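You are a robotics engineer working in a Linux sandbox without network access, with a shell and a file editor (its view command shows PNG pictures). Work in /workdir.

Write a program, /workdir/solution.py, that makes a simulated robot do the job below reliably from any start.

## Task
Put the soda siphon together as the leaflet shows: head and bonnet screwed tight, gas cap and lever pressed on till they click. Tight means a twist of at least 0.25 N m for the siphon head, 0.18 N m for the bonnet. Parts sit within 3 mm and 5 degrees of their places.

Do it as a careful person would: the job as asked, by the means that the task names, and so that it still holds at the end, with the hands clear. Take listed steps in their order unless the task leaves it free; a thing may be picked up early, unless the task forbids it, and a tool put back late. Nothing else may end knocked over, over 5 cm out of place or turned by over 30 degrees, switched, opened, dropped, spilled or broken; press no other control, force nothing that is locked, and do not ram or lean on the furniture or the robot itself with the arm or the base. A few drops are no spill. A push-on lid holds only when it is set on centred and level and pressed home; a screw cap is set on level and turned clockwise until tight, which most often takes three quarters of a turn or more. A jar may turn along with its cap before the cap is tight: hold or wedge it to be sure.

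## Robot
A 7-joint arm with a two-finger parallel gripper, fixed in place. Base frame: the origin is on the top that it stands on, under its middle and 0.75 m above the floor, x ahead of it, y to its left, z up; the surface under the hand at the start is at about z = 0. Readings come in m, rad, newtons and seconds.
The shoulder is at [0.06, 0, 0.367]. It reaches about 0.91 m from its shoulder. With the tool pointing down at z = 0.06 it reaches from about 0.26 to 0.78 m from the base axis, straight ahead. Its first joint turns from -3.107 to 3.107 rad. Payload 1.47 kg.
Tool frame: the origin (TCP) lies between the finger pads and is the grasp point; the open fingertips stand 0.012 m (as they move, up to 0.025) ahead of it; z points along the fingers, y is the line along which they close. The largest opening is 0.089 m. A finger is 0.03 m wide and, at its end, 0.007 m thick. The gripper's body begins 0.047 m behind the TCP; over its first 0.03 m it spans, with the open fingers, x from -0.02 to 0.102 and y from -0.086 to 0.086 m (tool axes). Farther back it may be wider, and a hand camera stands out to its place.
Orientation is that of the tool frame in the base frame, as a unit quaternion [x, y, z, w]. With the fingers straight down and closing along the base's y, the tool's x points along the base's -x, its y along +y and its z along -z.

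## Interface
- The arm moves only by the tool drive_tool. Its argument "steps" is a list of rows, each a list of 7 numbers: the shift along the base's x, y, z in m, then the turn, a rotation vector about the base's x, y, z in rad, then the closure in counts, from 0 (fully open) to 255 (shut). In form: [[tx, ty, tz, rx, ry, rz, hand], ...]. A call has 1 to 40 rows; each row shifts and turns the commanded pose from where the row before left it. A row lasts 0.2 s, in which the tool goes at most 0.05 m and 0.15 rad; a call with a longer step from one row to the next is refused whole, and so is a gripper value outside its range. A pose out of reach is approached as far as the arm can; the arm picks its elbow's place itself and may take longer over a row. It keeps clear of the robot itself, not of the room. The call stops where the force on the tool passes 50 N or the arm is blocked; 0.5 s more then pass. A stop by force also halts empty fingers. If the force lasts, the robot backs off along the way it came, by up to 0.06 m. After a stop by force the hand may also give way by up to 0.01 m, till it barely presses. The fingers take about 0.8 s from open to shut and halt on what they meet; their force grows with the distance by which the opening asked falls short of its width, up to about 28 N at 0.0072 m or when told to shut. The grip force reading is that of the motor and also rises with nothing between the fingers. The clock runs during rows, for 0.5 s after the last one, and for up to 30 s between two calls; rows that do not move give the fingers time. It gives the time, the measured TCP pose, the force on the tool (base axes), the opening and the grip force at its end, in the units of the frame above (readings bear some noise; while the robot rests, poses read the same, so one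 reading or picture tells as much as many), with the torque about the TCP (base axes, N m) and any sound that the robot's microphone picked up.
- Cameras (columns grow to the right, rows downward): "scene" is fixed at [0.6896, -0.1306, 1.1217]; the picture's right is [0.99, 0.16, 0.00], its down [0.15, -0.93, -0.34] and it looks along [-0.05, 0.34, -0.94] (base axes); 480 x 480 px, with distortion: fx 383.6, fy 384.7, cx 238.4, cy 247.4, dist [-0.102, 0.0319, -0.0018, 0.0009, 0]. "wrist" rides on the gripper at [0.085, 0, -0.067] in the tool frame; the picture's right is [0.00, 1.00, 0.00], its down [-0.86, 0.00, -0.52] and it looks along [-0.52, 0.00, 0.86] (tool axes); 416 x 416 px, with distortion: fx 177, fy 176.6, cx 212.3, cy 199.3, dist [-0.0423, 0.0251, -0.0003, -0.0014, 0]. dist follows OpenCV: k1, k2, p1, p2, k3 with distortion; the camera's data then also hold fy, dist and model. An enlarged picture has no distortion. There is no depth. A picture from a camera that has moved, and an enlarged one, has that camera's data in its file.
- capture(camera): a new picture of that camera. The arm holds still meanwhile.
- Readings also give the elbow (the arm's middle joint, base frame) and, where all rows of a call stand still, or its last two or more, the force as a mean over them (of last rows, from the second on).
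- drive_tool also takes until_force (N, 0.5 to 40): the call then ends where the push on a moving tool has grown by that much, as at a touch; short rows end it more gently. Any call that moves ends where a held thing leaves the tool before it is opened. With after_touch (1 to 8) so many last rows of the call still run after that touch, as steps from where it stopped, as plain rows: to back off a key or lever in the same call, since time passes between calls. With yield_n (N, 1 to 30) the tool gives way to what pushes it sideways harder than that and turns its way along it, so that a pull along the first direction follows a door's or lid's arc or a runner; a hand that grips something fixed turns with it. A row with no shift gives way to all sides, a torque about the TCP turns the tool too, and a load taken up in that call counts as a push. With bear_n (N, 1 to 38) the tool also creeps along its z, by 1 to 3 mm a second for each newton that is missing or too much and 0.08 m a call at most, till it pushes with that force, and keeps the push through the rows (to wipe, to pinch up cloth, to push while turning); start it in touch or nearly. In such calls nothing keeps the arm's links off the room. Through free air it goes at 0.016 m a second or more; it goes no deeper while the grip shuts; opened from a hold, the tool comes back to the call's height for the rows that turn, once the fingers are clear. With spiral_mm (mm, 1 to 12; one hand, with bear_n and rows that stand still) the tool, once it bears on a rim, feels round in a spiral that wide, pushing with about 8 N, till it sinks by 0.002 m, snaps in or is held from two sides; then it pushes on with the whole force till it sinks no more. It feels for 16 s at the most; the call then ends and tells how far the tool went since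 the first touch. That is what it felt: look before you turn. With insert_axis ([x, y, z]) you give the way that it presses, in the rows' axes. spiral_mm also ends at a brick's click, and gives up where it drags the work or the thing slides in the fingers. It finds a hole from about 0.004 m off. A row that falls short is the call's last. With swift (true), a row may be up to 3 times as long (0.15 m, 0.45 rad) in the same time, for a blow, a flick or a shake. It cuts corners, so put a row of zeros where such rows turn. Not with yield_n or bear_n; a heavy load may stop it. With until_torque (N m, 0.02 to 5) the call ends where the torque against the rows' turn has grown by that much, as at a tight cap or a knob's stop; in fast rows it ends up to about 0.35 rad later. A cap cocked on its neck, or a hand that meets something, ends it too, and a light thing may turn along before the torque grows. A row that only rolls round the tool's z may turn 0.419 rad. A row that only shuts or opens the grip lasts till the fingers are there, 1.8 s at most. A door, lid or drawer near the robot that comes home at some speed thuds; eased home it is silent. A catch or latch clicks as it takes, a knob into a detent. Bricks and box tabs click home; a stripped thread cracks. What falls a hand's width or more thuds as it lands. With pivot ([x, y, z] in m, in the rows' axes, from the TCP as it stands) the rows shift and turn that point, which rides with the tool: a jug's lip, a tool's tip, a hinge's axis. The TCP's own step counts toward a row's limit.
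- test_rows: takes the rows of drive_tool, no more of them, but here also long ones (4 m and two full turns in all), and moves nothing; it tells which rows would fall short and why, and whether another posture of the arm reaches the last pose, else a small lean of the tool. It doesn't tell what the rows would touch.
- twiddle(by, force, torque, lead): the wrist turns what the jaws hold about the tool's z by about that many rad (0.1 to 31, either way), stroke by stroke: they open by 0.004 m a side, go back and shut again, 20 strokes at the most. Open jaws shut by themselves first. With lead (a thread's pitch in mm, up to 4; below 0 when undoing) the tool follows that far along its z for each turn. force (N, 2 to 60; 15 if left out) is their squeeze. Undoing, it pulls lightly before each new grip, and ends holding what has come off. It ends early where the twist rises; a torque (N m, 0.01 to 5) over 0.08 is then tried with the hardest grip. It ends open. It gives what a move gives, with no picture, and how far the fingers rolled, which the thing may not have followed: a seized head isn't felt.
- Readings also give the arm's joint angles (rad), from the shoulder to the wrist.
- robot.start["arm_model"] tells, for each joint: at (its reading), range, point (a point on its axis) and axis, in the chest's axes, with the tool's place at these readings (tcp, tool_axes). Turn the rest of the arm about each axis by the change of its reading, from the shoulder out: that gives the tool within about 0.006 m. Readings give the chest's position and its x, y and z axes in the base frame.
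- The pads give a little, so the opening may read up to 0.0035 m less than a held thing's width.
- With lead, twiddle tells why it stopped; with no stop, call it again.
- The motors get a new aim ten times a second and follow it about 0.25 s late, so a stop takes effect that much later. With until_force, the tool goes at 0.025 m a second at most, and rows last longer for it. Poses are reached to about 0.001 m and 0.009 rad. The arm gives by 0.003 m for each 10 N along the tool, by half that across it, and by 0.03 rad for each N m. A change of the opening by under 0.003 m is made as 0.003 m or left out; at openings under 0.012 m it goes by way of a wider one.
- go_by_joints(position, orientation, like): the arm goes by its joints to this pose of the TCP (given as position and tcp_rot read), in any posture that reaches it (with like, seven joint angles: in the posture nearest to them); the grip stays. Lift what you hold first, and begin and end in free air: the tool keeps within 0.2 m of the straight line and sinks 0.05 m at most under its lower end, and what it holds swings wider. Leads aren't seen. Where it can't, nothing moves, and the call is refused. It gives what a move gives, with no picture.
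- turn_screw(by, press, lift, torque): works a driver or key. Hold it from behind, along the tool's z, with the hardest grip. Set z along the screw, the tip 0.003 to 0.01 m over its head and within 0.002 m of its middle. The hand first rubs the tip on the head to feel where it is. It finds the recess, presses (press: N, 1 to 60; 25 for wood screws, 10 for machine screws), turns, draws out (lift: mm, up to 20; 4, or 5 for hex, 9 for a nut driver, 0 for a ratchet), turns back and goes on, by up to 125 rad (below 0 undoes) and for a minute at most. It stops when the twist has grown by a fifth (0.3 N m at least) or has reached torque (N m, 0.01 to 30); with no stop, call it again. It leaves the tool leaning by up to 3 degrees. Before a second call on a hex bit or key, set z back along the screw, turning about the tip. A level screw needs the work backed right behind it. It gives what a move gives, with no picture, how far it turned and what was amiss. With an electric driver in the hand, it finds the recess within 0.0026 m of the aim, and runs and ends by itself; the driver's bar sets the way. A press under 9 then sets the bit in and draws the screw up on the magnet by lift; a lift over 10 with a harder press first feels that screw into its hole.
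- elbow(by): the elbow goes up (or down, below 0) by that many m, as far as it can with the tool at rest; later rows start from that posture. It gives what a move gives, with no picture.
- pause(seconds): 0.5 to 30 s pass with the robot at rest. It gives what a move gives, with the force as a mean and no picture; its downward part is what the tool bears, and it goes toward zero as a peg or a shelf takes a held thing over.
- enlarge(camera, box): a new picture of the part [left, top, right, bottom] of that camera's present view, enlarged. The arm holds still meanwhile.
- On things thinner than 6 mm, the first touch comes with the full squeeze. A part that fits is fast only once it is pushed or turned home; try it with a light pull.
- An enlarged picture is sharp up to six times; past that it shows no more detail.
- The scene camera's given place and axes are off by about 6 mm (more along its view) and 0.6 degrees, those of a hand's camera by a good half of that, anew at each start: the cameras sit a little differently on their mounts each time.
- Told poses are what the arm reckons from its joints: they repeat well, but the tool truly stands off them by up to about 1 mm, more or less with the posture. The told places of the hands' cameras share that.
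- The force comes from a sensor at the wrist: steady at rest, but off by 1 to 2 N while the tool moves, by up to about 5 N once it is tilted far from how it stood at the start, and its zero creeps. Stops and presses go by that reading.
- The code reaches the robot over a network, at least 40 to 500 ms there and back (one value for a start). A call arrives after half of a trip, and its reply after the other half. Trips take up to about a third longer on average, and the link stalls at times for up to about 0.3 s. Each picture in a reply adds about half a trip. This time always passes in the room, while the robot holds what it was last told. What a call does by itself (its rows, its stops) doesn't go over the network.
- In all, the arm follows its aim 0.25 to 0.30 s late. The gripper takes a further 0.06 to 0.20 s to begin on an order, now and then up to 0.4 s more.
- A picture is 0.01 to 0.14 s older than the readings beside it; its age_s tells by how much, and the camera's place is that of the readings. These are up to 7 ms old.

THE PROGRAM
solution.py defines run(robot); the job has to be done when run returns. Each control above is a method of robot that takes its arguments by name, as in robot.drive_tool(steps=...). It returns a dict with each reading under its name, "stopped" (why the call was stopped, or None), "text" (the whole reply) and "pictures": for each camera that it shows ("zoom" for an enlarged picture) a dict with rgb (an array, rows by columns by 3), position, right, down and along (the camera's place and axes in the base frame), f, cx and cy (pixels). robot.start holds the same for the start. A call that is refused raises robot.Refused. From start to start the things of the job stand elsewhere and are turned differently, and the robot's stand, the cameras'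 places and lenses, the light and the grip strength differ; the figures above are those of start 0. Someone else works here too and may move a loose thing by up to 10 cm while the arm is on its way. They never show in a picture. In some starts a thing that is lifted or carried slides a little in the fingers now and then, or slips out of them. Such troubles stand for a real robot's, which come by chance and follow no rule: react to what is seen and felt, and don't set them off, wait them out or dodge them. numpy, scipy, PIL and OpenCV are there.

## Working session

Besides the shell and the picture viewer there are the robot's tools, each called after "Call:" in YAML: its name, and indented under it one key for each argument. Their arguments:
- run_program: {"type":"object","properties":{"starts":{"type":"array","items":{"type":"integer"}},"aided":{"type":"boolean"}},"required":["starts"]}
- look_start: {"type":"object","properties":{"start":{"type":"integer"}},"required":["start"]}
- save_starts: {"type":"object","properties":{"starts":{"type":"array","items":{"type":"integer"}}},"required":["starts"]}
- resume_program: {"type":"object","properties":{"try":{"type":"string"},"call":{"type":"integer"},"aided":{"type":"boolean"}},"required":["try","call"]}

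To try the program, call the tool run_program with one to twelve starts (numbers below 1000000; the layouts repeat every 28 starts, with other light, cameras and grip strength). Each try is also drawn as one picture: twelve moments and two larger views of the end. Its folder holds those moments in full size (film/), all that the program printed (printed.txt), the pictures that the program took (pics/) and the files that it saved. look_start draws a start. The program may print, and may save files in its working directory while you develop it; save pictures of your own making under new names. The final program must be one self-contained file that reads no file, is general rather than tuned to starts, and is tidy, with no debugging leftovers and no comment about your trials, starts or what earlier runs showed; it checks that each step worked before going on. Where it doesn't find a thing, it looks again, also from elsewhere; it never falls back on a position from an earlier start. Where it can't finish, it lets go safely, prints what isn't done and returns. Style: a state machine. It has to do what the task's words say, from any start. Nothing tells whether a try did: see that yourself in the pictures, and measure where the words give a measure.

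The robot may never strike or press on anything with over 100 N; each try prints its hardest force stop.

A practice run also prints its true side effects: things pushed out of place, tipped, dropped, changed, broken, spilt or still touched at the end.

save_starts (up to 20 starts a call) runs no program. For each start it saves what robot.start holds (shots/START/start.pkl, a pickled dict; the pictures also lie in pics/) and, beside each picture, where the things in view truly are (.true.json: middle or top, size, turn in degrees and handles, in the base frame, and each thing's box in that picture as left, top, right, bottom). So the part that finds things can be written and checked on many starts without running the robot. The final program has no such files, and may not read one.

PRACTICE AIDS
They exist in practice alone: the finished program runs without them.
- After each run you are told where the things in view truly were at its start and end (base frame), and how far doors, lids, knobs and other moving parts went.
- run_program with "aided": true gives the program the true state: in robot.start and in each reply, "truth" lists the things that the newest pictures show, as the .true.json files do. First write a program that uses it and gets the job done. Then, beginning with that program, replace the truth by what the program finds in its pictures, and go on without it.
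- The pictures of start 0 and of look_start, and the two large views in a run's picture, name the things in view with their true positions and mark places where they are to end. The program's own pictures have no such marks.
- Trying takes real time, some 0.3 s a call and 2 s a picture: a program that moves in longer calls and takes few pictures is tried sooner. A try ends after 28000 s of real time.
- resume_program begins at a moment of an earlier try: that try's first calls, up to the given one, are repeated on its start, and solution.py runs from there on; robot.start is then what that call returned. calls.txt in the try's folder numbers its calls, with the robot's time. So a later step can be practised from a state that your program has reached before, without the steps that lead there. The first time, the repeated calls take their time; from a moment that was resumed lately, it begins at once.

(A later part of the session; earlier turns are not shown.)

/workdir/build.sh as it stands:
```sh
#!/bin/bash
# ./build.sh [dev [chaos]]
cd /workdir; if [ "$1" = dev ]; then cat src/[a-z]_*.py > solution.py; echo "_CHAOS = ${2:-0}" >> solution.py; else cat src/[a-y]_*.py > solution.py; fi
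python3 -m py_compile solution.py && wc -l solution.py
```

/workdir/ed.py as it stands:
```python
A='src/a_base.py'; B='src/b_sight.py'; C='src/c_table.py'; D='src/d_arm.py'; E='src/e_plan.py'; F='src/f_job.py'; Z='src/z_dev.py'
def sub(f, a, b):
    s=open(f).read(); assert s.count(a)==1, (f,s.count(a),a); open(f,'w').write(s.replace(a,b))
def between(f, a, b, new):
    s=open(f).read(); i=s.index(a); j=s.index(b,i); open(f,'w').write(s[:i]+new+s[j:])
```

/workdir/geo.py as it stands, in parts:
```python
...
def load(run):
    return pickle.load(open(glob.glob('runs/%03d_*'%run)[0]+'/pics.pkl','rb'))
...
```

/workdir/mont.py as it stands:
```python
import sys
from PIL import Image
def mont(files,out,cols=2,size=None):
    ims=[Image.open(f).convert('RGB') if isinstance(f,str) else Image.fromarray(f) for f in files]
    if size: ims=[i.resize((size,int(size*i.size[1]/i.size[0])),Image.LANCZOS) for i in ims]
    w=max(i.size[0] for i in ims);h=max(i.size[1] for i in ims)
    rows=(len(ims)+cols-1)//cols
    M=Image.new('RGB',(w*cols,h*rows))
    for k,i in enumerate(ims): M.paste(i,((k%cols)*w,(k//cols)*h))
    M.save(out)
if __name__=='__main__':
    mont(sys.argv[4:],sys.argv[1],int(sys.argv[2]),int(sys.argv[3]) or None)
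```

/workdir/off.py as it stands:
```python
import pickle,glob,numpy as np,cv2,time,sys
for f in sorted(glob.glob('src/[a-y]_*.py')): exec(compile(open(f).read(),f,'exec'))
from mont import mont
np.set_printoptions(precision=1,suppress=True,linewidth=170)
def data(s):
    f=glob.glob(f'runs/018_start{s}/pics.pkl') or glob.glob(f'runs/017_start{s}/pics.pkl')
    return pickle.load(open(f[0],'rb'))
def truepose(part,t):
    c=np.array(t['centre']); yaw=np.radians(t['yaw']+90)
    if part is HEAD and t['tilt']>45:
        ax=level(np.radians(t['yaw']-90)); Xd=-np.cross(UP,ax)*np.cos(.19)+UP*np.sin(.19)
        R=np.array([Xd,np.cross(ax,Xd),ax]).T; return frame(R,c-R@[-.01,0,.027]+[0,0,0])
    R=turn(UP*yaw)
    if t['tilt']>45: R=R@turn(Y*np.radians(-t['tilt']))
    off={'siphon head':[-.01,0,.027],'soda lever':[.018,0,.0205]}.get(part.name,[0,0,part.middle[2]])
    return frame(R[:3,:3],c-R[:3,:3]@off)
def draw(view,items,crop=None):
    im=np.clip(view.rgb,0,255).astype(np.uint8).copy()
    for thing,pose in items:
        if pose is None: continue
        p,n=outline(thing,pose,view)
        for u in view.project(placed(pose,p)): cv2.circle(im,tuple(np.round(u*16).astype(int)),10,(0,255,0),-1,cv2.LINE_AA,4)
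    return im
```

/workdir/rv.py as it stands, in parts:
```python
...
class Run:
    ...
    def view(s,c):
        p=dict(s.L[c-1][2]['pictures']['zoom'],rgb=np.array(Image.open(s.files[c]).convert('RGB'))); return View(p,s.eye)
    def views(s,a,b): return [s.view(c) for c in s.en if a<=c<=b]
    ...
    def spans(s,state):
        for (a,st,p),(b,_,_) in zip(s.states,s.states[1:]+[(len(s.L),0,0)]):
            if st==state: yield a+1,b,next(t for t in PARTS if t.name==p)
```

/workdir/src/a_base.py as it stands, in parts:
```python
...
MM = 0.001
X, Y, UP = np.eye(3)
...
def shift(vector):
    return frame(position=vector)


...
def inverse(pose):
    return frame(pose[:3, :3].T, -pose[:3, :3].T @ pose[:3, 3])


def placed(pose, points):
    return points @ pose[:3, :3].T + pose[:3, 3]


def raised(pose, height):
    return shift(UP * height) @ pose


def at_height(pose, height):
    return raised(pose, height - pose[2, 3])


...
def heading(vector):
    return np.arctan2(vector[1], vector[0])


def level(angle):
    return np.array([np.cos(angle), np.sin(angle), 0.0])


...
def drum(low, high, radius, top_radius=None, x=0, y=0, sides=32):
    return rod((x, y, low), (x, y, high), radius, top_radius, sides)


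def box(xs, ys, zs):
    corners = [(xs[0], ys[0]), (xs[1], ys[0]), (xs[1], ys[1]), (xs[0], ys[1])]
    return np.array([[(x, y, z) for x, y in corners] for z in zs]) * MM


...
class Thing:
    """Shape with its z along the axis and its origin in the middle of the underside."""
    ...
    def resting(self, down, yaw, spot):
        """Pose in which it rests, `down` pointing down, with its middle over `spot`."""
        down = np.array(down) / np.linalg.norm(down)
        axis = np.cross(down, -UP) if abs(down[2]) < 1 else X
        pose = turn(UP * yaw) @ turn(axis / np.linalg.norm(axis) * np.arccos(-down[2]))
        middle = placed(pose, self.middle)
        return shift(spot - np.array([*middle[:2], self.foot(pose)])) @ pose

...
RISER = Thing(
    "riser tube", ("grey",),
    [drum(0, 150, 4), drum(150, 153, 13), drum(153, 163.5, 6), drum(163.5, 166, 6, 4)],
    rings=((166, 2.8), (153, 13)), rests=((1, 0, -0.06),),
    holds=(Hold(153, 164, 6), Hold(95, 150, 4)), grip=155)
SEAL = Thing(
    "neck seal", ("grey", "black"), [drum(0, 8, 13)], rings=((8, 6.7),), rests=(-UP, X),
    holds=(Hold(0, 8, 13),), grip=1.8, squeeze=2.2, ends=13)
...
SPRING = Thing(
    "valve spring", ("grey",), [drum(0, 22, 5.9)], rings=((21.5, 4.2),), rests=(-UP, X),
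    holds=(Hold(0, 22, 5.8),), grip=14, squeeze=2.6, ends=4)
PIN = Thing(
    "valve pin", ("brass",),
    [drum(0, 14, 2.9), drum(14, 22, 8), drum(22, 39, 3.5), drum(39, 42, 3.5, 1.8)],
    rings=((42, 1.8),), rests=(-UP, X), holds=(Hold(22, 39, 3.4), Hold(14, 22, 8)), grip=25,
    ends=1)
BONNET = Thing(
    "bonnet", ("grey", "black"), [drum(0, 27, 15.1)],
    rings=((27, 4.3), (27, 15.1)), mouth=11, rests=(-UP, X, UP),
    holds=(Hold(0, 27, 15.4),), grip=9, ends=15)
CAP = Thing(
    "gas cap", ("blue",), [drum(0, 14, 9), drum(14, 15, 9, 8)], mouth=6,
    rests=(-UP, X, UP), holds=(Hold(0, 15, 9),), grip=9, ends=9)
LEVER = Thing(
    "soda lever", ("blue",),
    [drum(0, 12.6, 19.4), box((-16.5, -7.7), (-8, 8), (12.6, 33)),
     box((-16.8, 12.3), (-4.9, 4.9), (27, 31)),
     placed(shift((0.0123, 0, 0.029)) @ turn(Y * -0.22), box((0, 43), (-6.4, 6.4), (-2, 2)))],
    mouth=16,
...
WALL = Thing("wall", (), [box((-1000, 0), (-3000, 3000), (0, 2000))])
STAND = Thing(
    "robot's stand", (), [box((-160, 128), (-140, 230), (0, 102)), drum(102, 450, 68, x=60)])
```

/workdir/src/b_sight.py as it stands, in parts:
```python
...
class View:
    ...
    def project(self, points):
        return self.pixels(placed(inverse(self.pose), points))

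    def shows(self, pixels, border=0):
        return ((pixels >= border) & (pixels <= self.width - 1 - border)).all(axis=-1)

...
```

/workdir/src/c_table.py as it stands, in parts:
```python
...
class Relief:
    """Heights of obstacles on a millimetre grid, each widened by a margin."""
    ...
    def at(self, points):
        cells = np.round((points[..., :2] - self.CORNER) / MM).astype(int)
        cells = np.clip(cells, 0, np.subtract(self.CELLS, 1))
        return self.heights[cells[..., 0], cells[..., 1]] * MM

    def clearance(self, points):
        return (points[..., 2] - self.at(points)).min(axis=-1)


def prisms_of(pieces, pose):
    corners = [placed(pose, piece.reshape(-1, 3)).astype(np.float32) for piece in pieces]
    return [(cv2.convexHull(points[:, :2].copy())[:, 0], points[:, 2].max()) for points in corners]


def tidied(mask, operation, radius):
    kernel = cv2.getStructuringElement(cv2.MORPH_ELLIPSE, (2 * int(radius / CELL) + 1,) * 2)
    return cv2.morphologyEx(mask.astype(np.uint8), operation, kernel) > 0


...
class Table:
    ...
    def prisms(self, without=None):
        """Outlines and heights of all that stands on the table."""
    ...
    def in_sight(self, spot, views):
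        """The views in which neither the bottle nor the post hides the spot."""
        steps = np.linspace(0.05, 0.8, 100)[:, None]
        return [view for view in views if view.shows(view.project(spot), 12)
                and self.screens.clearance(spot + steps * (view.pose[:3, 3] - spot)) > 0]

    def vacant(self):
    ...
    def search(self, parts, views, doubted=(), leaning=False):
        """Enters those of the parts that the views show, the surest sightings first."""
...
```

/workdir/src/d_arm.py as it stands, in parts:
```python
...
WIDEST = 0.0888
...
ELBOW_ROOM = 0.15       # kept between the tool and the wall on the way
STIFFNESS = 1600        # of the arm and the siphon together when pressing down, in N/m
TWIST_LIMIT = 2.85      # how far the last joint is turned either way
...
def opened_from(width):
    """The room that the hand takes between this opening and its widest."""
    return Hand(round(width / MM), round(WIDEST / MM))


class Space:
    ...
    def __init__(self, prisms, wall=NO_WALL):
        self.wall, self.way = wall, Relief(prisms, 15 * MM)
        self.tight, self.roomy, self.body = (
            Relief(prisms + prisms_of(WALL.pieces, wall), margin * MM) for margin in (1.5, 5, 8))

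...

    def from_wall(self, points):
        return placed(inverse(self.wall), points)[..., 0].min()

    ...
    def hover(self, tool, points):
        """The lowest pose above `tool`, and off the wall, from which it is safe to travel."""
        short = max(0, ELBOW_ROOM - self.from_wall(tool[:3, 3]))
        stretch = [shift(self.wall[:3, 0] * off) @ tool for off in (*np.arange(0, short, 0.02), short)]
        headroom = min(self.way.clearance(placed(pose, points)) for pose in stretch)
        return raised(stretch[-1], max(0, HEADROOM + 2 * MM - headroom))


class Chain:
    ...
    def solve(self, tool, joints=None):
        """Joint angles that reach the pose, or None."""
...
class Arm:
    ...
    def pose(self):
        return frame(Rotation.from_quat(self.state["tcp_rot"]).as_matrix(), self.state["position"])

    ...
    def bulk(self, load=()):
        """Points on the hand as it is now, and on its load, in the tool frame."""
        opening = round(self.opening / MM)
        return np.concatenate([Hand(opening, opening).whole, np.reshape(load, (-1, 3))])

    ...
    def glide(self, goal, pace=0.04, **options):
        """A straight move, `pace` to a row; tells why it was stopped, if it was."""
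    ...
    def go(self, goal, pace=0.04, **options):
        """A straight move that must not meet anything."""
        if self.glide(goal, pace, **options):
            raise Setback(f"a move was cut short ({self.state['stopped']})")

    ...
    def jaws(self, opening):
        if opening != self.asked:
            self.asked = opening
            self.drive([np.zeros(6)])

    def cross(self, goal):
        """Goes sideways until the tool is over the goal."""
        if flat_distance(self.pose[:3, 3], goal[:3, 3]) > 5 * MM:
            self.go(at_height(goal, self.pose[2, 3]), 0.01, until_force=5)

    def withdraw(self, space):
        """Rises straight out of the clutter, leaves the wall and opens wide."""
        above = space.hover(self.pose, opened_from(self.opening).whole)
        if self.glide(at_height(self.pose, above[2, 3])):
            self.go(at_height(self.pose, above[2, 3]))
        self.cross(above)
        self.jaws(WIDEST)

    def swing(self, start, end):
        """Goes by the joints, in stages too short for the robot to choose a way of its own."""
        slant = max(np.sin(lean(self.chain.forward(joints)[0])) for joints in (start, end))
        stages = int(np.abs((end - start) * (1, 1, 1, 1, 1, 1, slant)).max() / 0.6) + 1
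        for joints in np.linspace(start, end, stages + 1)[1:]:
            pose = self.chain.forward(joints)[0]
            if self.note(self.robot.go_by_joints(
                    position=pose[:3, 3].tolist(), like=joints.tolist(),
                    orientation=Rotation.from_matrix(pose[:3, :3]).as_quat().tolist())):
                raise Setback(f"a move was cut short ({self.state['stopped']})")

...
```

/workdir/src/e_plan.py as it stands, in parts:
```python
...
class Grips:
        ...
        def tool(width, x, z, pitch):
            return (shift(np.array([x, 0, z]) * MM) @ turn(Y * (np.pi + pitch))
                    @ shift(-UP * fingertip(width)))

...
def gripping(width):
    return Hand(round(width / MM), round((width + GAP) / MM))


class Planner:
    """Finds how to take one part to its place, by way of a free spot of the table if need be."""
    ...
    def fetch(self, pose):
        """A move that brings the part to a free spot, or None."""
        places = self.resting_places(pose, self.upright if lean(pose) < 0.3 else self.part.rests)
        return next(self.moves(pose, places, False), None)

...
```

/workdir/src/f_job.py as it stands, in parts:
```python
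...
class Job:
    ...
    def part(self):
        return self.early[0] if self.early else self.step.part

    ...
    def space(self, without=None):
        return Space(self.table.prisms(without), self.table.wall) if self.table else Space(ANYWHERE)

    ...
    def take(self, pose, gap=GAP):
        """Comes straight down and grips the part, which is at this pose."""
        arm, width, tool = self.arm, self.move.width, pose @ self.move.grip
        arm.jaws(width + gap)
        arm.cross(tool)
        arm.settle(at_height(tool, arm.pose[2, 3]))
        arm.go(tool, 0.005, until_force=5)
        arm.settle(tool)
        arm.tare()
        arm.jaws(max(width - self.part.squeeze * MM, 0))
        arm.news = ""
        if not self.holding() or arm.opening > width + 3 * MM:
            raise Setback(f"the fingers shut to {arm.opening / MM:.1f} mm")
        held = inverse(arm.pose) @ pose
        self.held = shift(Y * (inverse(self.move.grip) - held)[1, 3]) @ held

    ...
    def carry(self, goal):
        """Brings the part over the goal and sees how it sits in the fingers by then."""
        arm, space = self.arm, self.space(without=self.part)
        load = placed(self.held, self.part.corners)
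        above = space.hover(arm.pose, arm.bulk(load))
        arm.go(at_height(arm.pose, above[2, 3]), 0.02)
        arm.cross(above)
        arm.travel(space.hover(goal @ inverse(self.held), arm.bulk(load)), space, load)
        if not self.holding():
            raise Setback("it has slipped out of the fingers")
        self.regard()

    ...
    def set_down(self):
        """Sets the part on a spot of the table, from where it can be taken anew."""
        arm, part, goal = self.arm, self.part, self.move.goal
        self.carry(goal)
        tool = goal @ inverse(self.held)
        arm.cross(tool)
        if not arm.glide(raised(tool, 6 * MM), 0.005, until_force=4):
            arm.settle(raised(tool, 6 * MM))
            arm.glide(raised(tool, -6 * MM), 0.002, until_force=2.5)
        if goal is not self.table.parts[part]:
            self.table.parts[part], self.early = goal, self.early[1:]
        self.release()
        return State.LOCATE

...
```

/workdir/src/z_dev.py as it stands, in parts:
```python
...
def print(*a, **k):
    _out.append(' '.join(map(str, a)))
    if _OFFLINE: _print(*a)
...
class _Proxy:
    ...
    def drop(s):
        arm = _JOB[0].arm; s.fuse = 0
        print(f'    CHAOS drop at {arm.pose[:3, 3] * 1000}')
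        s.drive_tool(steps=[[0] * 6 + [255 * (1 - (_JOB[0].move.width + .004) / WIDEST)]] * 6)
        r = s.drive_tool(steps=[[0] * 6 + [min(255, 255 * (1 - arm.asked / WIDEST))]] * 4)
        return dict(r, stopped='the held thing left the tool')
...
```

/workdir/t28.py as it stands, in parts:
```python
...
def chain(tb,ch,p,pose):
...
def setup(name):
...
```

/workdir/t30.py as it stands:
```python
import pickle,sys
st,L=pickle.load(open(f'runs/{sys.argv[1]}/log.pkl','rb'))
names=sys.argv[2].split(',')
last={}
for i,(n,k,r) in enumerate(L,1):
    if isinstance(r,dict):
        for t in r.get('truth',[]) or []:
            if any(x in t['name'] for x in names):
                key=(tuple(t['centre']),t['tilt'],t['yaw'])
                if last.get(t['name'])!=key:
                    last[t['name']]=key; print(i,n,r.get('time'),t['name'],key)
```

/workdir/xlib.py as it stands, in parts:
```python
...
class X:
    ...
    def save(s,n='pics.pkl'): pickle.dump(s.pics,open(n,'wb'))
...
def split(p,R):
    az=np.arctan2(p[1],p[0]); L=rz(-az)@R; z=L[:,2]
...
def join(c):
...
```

View /workdir/runs/030_start26/film/11_658s.png

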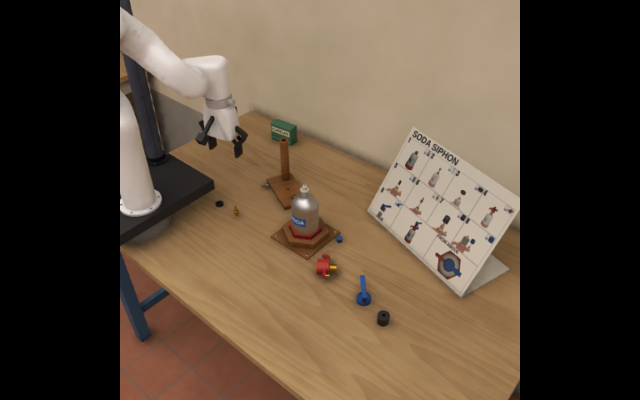

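```bash
cd /workdir && cat > t38.py <<'E'
from rv import *
ims=[]
for name in sys.argv[1:]:
    r=Run(name); sv=next(r.spans('survey')); vv=r.views(18,sv[1])
    for cy in (.216,-.135):
        c=np.array([.138,cy,.1]); vs=[v for v in vv if v.shows(v.project(c),25) and v.pose[2,3]>.4]
        if not vs: continue
        v=min(vs,key=lambda v:np.linalg.norm(v.project(c)-v.width/2))
        im=np.clip(v.rgb*1.5,0,255).astype(np.uint8).copy()
        for z,col in ((.1,(0,255,0)),(.07,(255,0,0))):
            for a,b in (((.138,.216),(.138,-.135)),((.138,.216),(-.2,.216)),((.138,-.135),(-.2,-.135))):
                for u in v.project(np.linspace((*a,z),(*b,z),40)): cv2.circle(im,tuple(np.round(u*16).astype(int)),14,col,-1,cv2.LINE_AA,4)
        ims.append(im)
mont(ims,'m.png',4,360)
E
python3 t38.py 030_start20 030_start22 030_start24 029_start37 029_start46 029_start40
```

```text
(no output)
```

View /workdir/m.png

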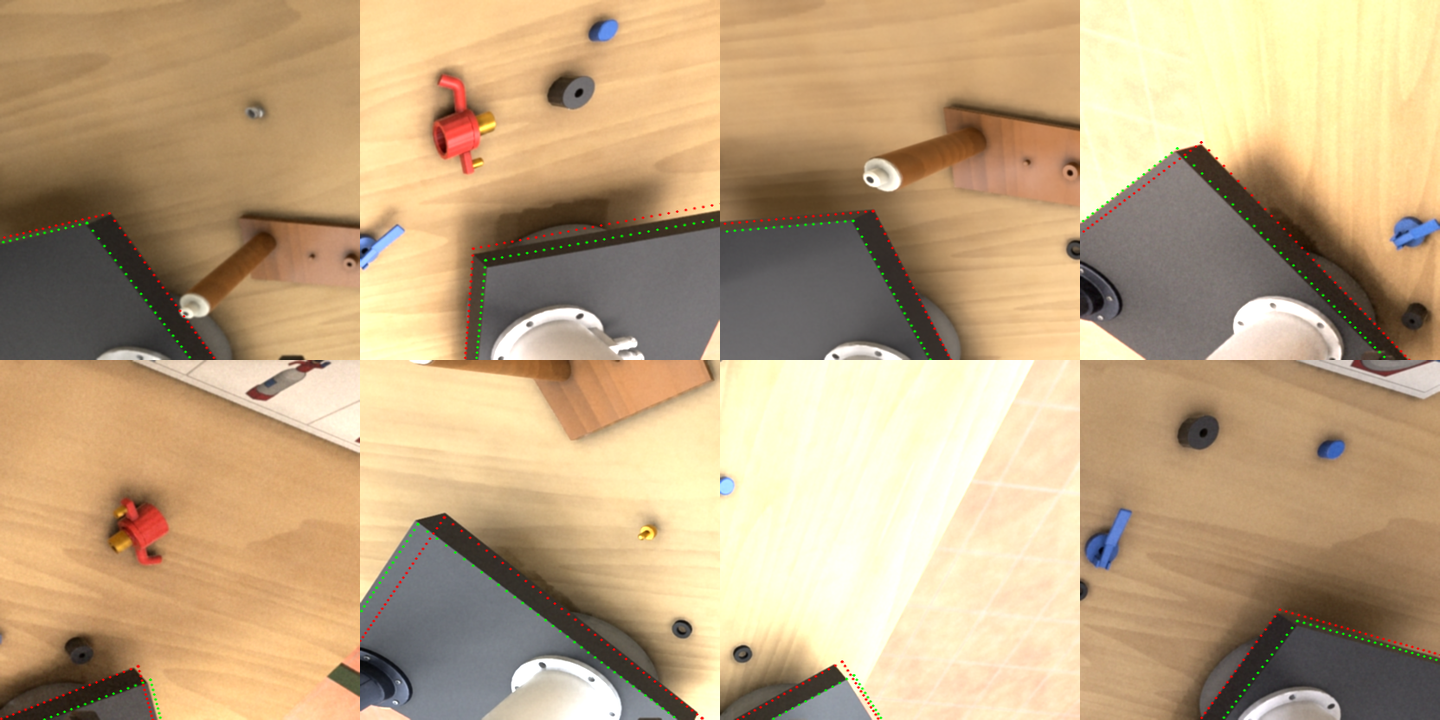

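```bash
cd /workdir && cat > t38.py <<'E'
from rv import *
ims=[]
for name in sys.argv[1:]:
    r=Run(name); sv=next(r.spans('survey')); vv=r.views(18,sv[1])
    c=np.array([.1,0,.03]); vs=[v for v in vv if v.shows(v.project(c),15) and v.pose[2,3]>.4]
    if not vs: continue
    v=max(vs,key=lambda v:np.linalg.norm(v.pose[:2,3]))
    im=np.clip(v.rgb*1.3,0,255).astype(np.uint8).copy()
    for rad,col in ((.1,(0,255,0)),(.12,(255,0,0))):
        for u in v.project(np.array([level(a)*rad for a in np.arange(0,6.28,.08)])): cv2.circle(im,tuple(np.round(u*16).astype(int)),14,col,-1,cv2.LINE_AA,4)
    ims.append(im)
mont(ims,'m.png',4,400)
E
python3 t38.py 030_start20 030_start22 029_start28 029_start39
```

```text
(no output)
```

View /workdir/m.png

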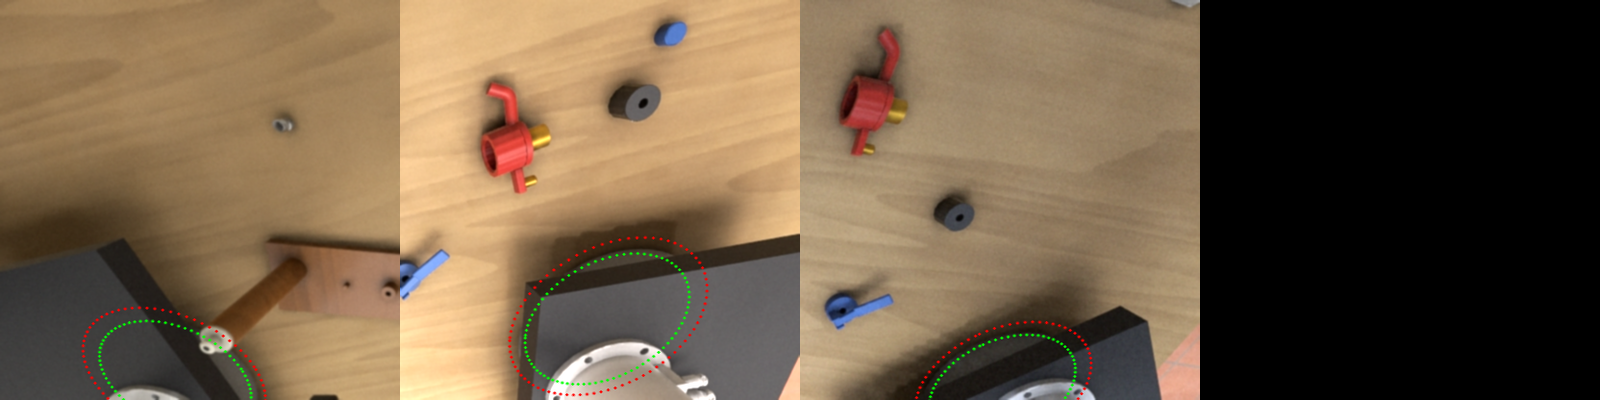

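```bash
cd /workdir && cp -r src src_v7 && cat > e1.py <<'E'
from ed import *
sub(A,'''STAND = Thing(
    "robot's stand", (), [box((-160, 128), (-140, 230), (0, 102)), drum(102, 450, 68, x=60)])
''','''STAND = Thing("robot's stand", (), [drum(0, 70, 112), drum(102, 450, 68, x=60)])
SHELF = box((-160, 138), (-131, 216), (70, 102))    # the stand's top, which overhangs the table
''')
sub(C,'''def tidied(mask''','''def from_shelf(points):
    """Distance of the nearest of the points from the top of the robot's stand."""
    return np.linalg.norm(points - np.clip(points, SHELF[0, 0], SHELF[1, 2]), axis=-1).min()


def overhung(points):
    return from_shelf(np.maximum(points, (-1, -1, SHELF[0, 0, 2]))) < 6 * MM


def drawn_back(tool, points):
    """The tool's pose, moved back along its lean until its points are not under the shelf."""
    for back in np.arange(0, 0.09, 0.01):
        pose = shift(-back * tool[:3, 2] * (1, 1, 0)) @ tool
        if not overhung(placed(pose, points)):
            break
    return pose


def tidied(mask''')
sub(C,'''        """The views in which neither the bottle nor the post hides the spot."""
        steps = np.linspace(0.05, 0.8, 100)[:, None]
        return [view for view in views if view.shows(view.project(spot), 12)
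                and self.screens.clearance(spot + steps * (view.pose[:3, 3] - spot)) > 0]
''','''        """The views in which neither the bottle, the post nor the shelf hides the spot."""
        steps = np.linspace(0.05, 0.8, 100)[:, None]
        lines = [spot + steps * (view.pose[:3, 3] - spot) for view in views]
        return [view for view, line in zip(views, lines) if view.shows(view.project(spot), 12)
                and self.screens.clearance(line) > 0 and from_shelf(line) > 0]
''')
sub(D,'''STIFFNESS =''','''DUCK = 0.012            # over a grip, at which the fingers go in under the shelf
STIFFNESS =''')
between(D,'''        self.wall, self.way = wall, Relief(prisms, 15 * MM)''','''    def from_wall(self''','''        shelf, walls = prisms_of([SHELF], np.eye(4)), prisms_of(WALL.pieces, wall)
        self.wall, self.way = wall, Relief(prisms + shelf, 15 * MM)
        self.tight = Relief(prisms + walls, 1.5 * MM)
        self.roomy, self.body = (Relief(prisms + shelf + walls, margin * MM) for margin in (5, 8))

    def admits(self, tool, hand):
        """Whether the hand can come down to the pose, straight or ducking in under the shelf."""
        def fits(pose):
            return (self.tight.clearance(placed(pose, hand.fingers)) > 1.2 * MM
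                    and self.body.clearance(placed(pose, hand.body)) > 6 * MM)

        return (fits(tool) and from_shelf(placed(raised(tool, DUCK), hand.fingers)) > 5 * MM
                and fits(entry := drawn_back(tool, hand.fingers))
                and not overhung(placed(entry, hand.fingers)))

''')
between(D,'''    def withdraw(self, space):''','''    def swing(self''','''    def come_over(self, tool, load=()):
        """Goes to straight above a pose, ducking in if that is under the shelf."""
        if overhung(placed(tool, self.bulk(load))):
            entry = drawn_back(tool, self.bulk(load))
            self.cross(entry)
            self.go(raised(entry, DUCK), 0.005, until_force=5)
        self.cross(tool)

    def come_out(self, load=()):
        """Backs out from under the shelf, if it is there."""
        if overhung(placed(self.pose, self.bulk(load))):
            self.go(raised(self.pose, DUCK), 0.005)
            self.cross(drawn_back(self.pose, self.bulk(load)))

    def withdraw(self, space):
        """Rises straight out of the clutter, leaves the wall and opens wide."""
        self.come_out()
        above = space.hover(self.pose, opened_from(self.opening).whole)
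        if self.glide(at_height(self.pose, above[2, 3])):
            self.go(at_height(self.pose, above[2, 3]))
        self.cross(above)
        self.jaws(WIDEST)

''')
sub(F,'''        arm.jaws(width + gap)
        arm.cross(tool)
''','''        arm.jaws(width + gap)
        arm.come_over(tool)
''')
sub(F,'''        load = placed(self.held, self.part.corners)
        above = space.hover''','''        load = placed(self.held, self.part.corners)
        arm.come_out(load)
        above = space.hover''')
sub(F,'''        tool = goal @ inverse(self.held)
        arm.cross(tool)
''','''        tool = goal @ inverse(self.held)
        arm.come_over(tool, placed(self.held, part.corners))
''')
E
python3 e1.py; cat > t36.py <<'E'
from t28 import *
np.set_printoptions(precision=3)
r,tb,ch=setup('030_start26')
print({k.name:(placed(v,k.middle)*1000).round() for k,v in tb.parts.items()})
del tb.parts[RISER]
for p,down,xy in [(SEAL,-UP,(.141,.222)),(SEAL,-UP,(.135,.21)),(CAP,-UP,(.141,.222)),(SPRING,-UP,(.141,.222)),(BONNET,X,(.141,.222)),(PIN,-UP,(.141,.222)),(LEVER,-UP,(.141,.222))]:
    old=dict(tb.parts); tb.parts.pop(SEAL,0)
    pose=p.resting(down,0,np.array([*xy,0])); print(xy,chain(tb,ch,p,pose))
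    tb.parts[p]=pose; m=Planner(p,tb,ch).fetch(pose)
    if m: t=pose@m.grip; h=gripping(m.width); print('   ',t[:3,2],t[:3,0],t[:3,3],drawn_back(t,h.fingers)[:3,3],from_shelf(placed(t,h.whole)),ch.solve(t))
    tb.parts=old
h=Relief(tb.prisms(),0).at(tb.grid)
im=np.dstack([np.clip(h/0.28,0,1)*255,tb.bare*120,(tb.wooden<0)*200]).astype(np.uint8)
Image.fromarray(im[::-1,::-1]).save('m.png')
E
python3 t36.py
```

```text
{'riser tube': array([224., 451., 101.]), 'siphon head': array([600., 211.,  20.]), 'bonnet': array([810., 179.,  14.]), 'soda lever': array([720., 217.,  20.]), 'gas cap': array([543., 340.,   8.]), 'valve pin': array([226., 220.,  21.]), 'valve spring': array([188., 385.,   7.]), 'neck seal': array([149., 225.,  13.])}
(0.141, 0.222) seal 30>30 w26S 0>0 w26 0s
    [-0.129 -0.483 -0.866] [ 0.224  0.837 -0.5  ] [0.141 0.222 0.032] [0.148 0.246 0.032] 0.00960669193998362 [ 1.243  0.427 -0.     2.574 -0.054  0.664 -0.016]
(0.135, 0.21) seal FAIL 1s
(0.141, 0.222)  cap 30>30 w18S 0>0 w18 1s
    [-0.354 -0.354 -0.866] [ 0.612  0.612 -0.5  ] [0.142 0.223 0.032] [0.16  0.241 0.032] 0.01029120655466642 [1.116 0.42  0.002 2.59  0.272 0.649 0.072]
(0.141, 0.222) ring 15>15 w12 1s
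    [-0.129 -0.483 -0.866] [ 0.224  0.837 -0.5  ] [0.143 0.229 0.032] [0.148 0.249 0.032] 0.016474424564898893 [ 1.245  0.437 -0.     2.55  -0.051  0.678 -0.016]
(0.141, 0.222) nnet 30>60 w31S 0>0 w31 1s
    [-0.5   -0.    -0.866] [ 0.866 -0.    -0.5  ] [0.153 0.222 0.031] [0.173 0.222 0.031] 0.016565771365940007 [0.952 0.385 0.004 2.683 0.859 0.568 0.114]
(0.141, 0.222)  pin 30>30 w7 1s
    [-0.    -0.5   -0.866] [ 0.     0.866 -0.5  ] [0.141 0.239 0.046] [0.141 0.249 0.046] 0.015835878567806574 [ 1.324  0.392 -0.001  2.544 -0.185  0.725 -0.077]
(0.141, 0.222) ever 30>30 w71S 0>0 w16 1s
    [-0.    -0.5   -0.866] [ 0.     0.866 -0.5  ] [0.142 0.231 0.041] [0.142 0.246 0.041] 0.012338933778676222 [ 1.312  0.399 -0.001  2.567 -0.202  0.694 -0.071]
```

```bash
cd /workdir && cat > st.py <<'E'
import glob,re,collections,sys
S=collections.defaultdict(list)
for f in sorted(sum((glob.glob(f'runs/{a}_*/dev.txt') for a in sys.argv[1:]),[])):
    for m in re.finditer(r'\[\d+ t=\d+\] place (.*)\n((?:[^\[].*\n)*)',open(f).read()):
        z=re.findall(r'touch \w+ part z ([\d.]+)',m.group(2))
        if z: S[m.group(1)].append((len(z),float(z[-1]),f[5:16],z))
for k,v in S.items():
    print(k,len(v),sorted(collections.Counter(x[0] for x in v).items()),'last z',np.percentile([x[1] for x in v],(0,25,50,75,100)).round(1) if (np:=__import__('numpy')) else 0)
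    for x in v:
        if x[0]>2: print('    ',x[2],' '.join(x[3][:10]))
E
python3 st.py 026 028 029 030
```

```text
riser tube 31 [(1, 29), (2, 1), (4, 1)] last z [20.  21.2 21.4 21.6 32.3]
     029_start28 25.8 25.5 26.3 21.4
neck seal 38 [(1, 28), (4, 2), (5, 4), (6, 1), (7, 1), (13, 1), (16, 1)] last z [171.1 172.8 173.1 173.7 185.2]
     026_start19 183.4 184.2 184.0 184.0 184.1 184.1 173.5
     026_start2/ 185.3 183.5 184.7 186.5 184.8 184.6 185.5 184.2 184.1 184.9
     026_start2/ 184.3 183.9 183.3 186.2 185.9 185.4 185.9 183.1 182.3 185.0
     026_start5/ 184.8 185.3 184.0 185.3 174.7
     028_start12 184.4 184.1 181.2 174.3
     028_start3/ 184.6 186.3 184.4 180.3 179.3 172.6
     028_start6/ 180.3 182.3 179.8 172.9
     028_start8/ 184.3 183.8 184.1 184.1 173.7
     029_start34 184.2 184.5 185.0 184.6 172.9
     030_start24 183.4 182.7 182.5 182.6 172.0
siphon head 34 [(1, 31), (3, 1), (5, 2)] last z [159.3 162.  162.4 162.8 166.7]
     026_start16 167.9 168.9 168.3 168.1 162.1
     028_start1/ 168.9 169.3 163.2
     030_start23 167.9 168.5 168.9 167.9 162.5
valve spring 31 [(1, 31)] last z [195.9 196.8 197.  197.4 198.2]
valve pin 29 [(1, 29)] last z [197.8 198.6 198.8 199.2 201.2]
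bonnet 27 [(1, 22), (4, 2), (5, 2), (6, 1)] last z [201.5 202.5 202.9 203.6 205.4]
     026_start16 210.0 211.3 210.4 209.2 205.4
     026_start17 209.2 208.2 208.3 208.5 208.0 204.1
     026_start5/ 207.3 207.3 207.1 208.0 202.8
     029_start34 207.8 214.8 207.4 203.3
     029_start37 207.9 208.0 208.4 203.8
gas cap 26 [(1, 16), (3, 2), (4, 2), (5, 4), (7, 1), (16, 1)] last z [181.3 182.  182.5 183.6 190. ]
     026_start0/ 189.2 188.8 185.5 185.5 185.2
     026_start14 192.5 193.2 192.0 184.0
     026_start15 189.0 189.8 182.3
     029_start34 189.2 189.1 182.6
     029_start38 190.0 191.1 190.6 189.6 181.9
     030_start22 191.8 191.5 191.6 183.9
     030_start23 191.4 186.8 186.8 186.5 185.7 185.7 185.5
     030_start24 190.8 190.2 189.9 189.6 194.3 194.0 189.4 190.2 188.3 188.0
     030_start24 191.2 191.9 191.6 190.9 183.2
     030_start25 190.7 191.8 191.2 191.4 182.6
soda lever 27 [(1, 17), (3, 1), (4, 2), (5, 5), (6, 1), (17, 1)] last z [215.6 216.8 217.1 217.4 222.7]
     026_start15 225.3 227.7 227.8 224.3 216.8
     026_start16 228.3 230.2 223.9 223.2 217.4
     026_start2/ 224.6 225.3 225.7 225.0 217.0
     029_start34 251.1 223.8 222.8 223.2 223.0 223.6 223.3 222.8 222.0 223.4
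     029_start34 224.0 226.5 216.7
     029_start37 224.4 227.7 224.6 216.8
     029_start41 223.7 222.8 224.5 224.0 216.0
     029_start46 223.3 227.6 228.0 227.5 216.3
     030_start22 222.2 222.4 222.5 216.2
     030_start23 227.5 226.6 228.3 224.9 223.8 217.2
```

```bash
cd /workdir && cat > t39.py <<'E'
from off import *
import re,collections
np.set_printoptions(precision=2)
R=collections.defaultdict(list); B=[]
for f in sorted(sum((glob.glob(f'runs/{a}_*/dev.txt') for a in sys.argv[1:]),[])):
    txt=open(f).read(); st,L=pickle.load(open(f.replace('dev.txt','log.pkl'),'rb'))
    m=re.search(r'bore \[(.*?)\] \[(.*?)\]',txt)
    if not m: continue
    bore=np.array(m.group(1).split(),float); tb=np.array(eval(m.group(2)))*1000
    if abs(tb[0]-456)<1: tb[:2]=456.3,np.sign(tb[1])*38.9
    out=level(heading(tb-[60,0,0])); M=np.array([out,np.cross(UP,out)])[:,:2]
    B.append(M@(bore-tb)[:2])
    for m in re.finditer(r'\[(\d+) t=\d+\] place (.*)\n((?:[^\[].*\n)*)',txt):
        a=int(m.group(1)); h=re.search(r'before: err \[(.*?)\].*after: err \[(.*?)\]',m.group(3))
        if not h or m.group(2) in ('gas cap','soda lever','siphon head'): continue
        k=next((i for i in range(a,len(L)) if L[i][0]=='drive_tool' and 'until_force' in L[i][1] and L[i-1][0]=='drive_tool' and len(L[i-1][1]['steps'])==2 and not np.any(np.array(L[i-1][1]['steps'])[:,:6])),None)
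        t=[x for x in L[k-1][2].get('truth',[]) if x['name']==m.group(2)]
        if not t: continue
        e=np.array(t[0]['centre'])*1000-tb
        if np.hypot(*e[:2])<4: R[m.group(2)].append(np.r_[M@e[:2],M@np.array(h.group(1).split(),float)[:2],M@np.array(h.group(2).split(),float)[:2]])
print('bore err',np.mean(B,0),np.std(B,0),len(B))
for k,v in R.items(): print(k,len(v),'true-off | before | after',np.mean(v,0),np.std(v,0))
E
python3 t39.py 026 028 029
```

```text
bore err [-0.03 -0.05] [0.5  0.52] 29
riser tube 26 true-off | before | after [-0.1   0.11  0.03 -0.19  0.06 -0.1 ] [0.74 0.66 0.72 0.78 0.69 0.69]
neck seal 29 true-off | before | after [ 0.18 -0.16  0.12  0.05  0.08  0.05] [0.69 0.78 0.5  0.71 0.53 0.71]
valve spring 24 true-off | before | after [ 0.05  0.02  0.23 -0.01  0.19 -0.07] [0.58 0.51 0.67 0.6  0.64 0.61]
valve pin 22 true-off | before | after [-0.09  0.36  0.15 -0.08  0.06 -0.07] [0.5  0.79 0.65 0.58 0.64 0.6 ]
bonnet 20 true-off | before | after [0.02 0.21 0.1  0.18 0.07 0.09] [0.73 0.6  0.7  0.6  0.6  0.51]
```

```bash
cd /workdir && ./build.sh dev
```

```text
1938 solution.py
```

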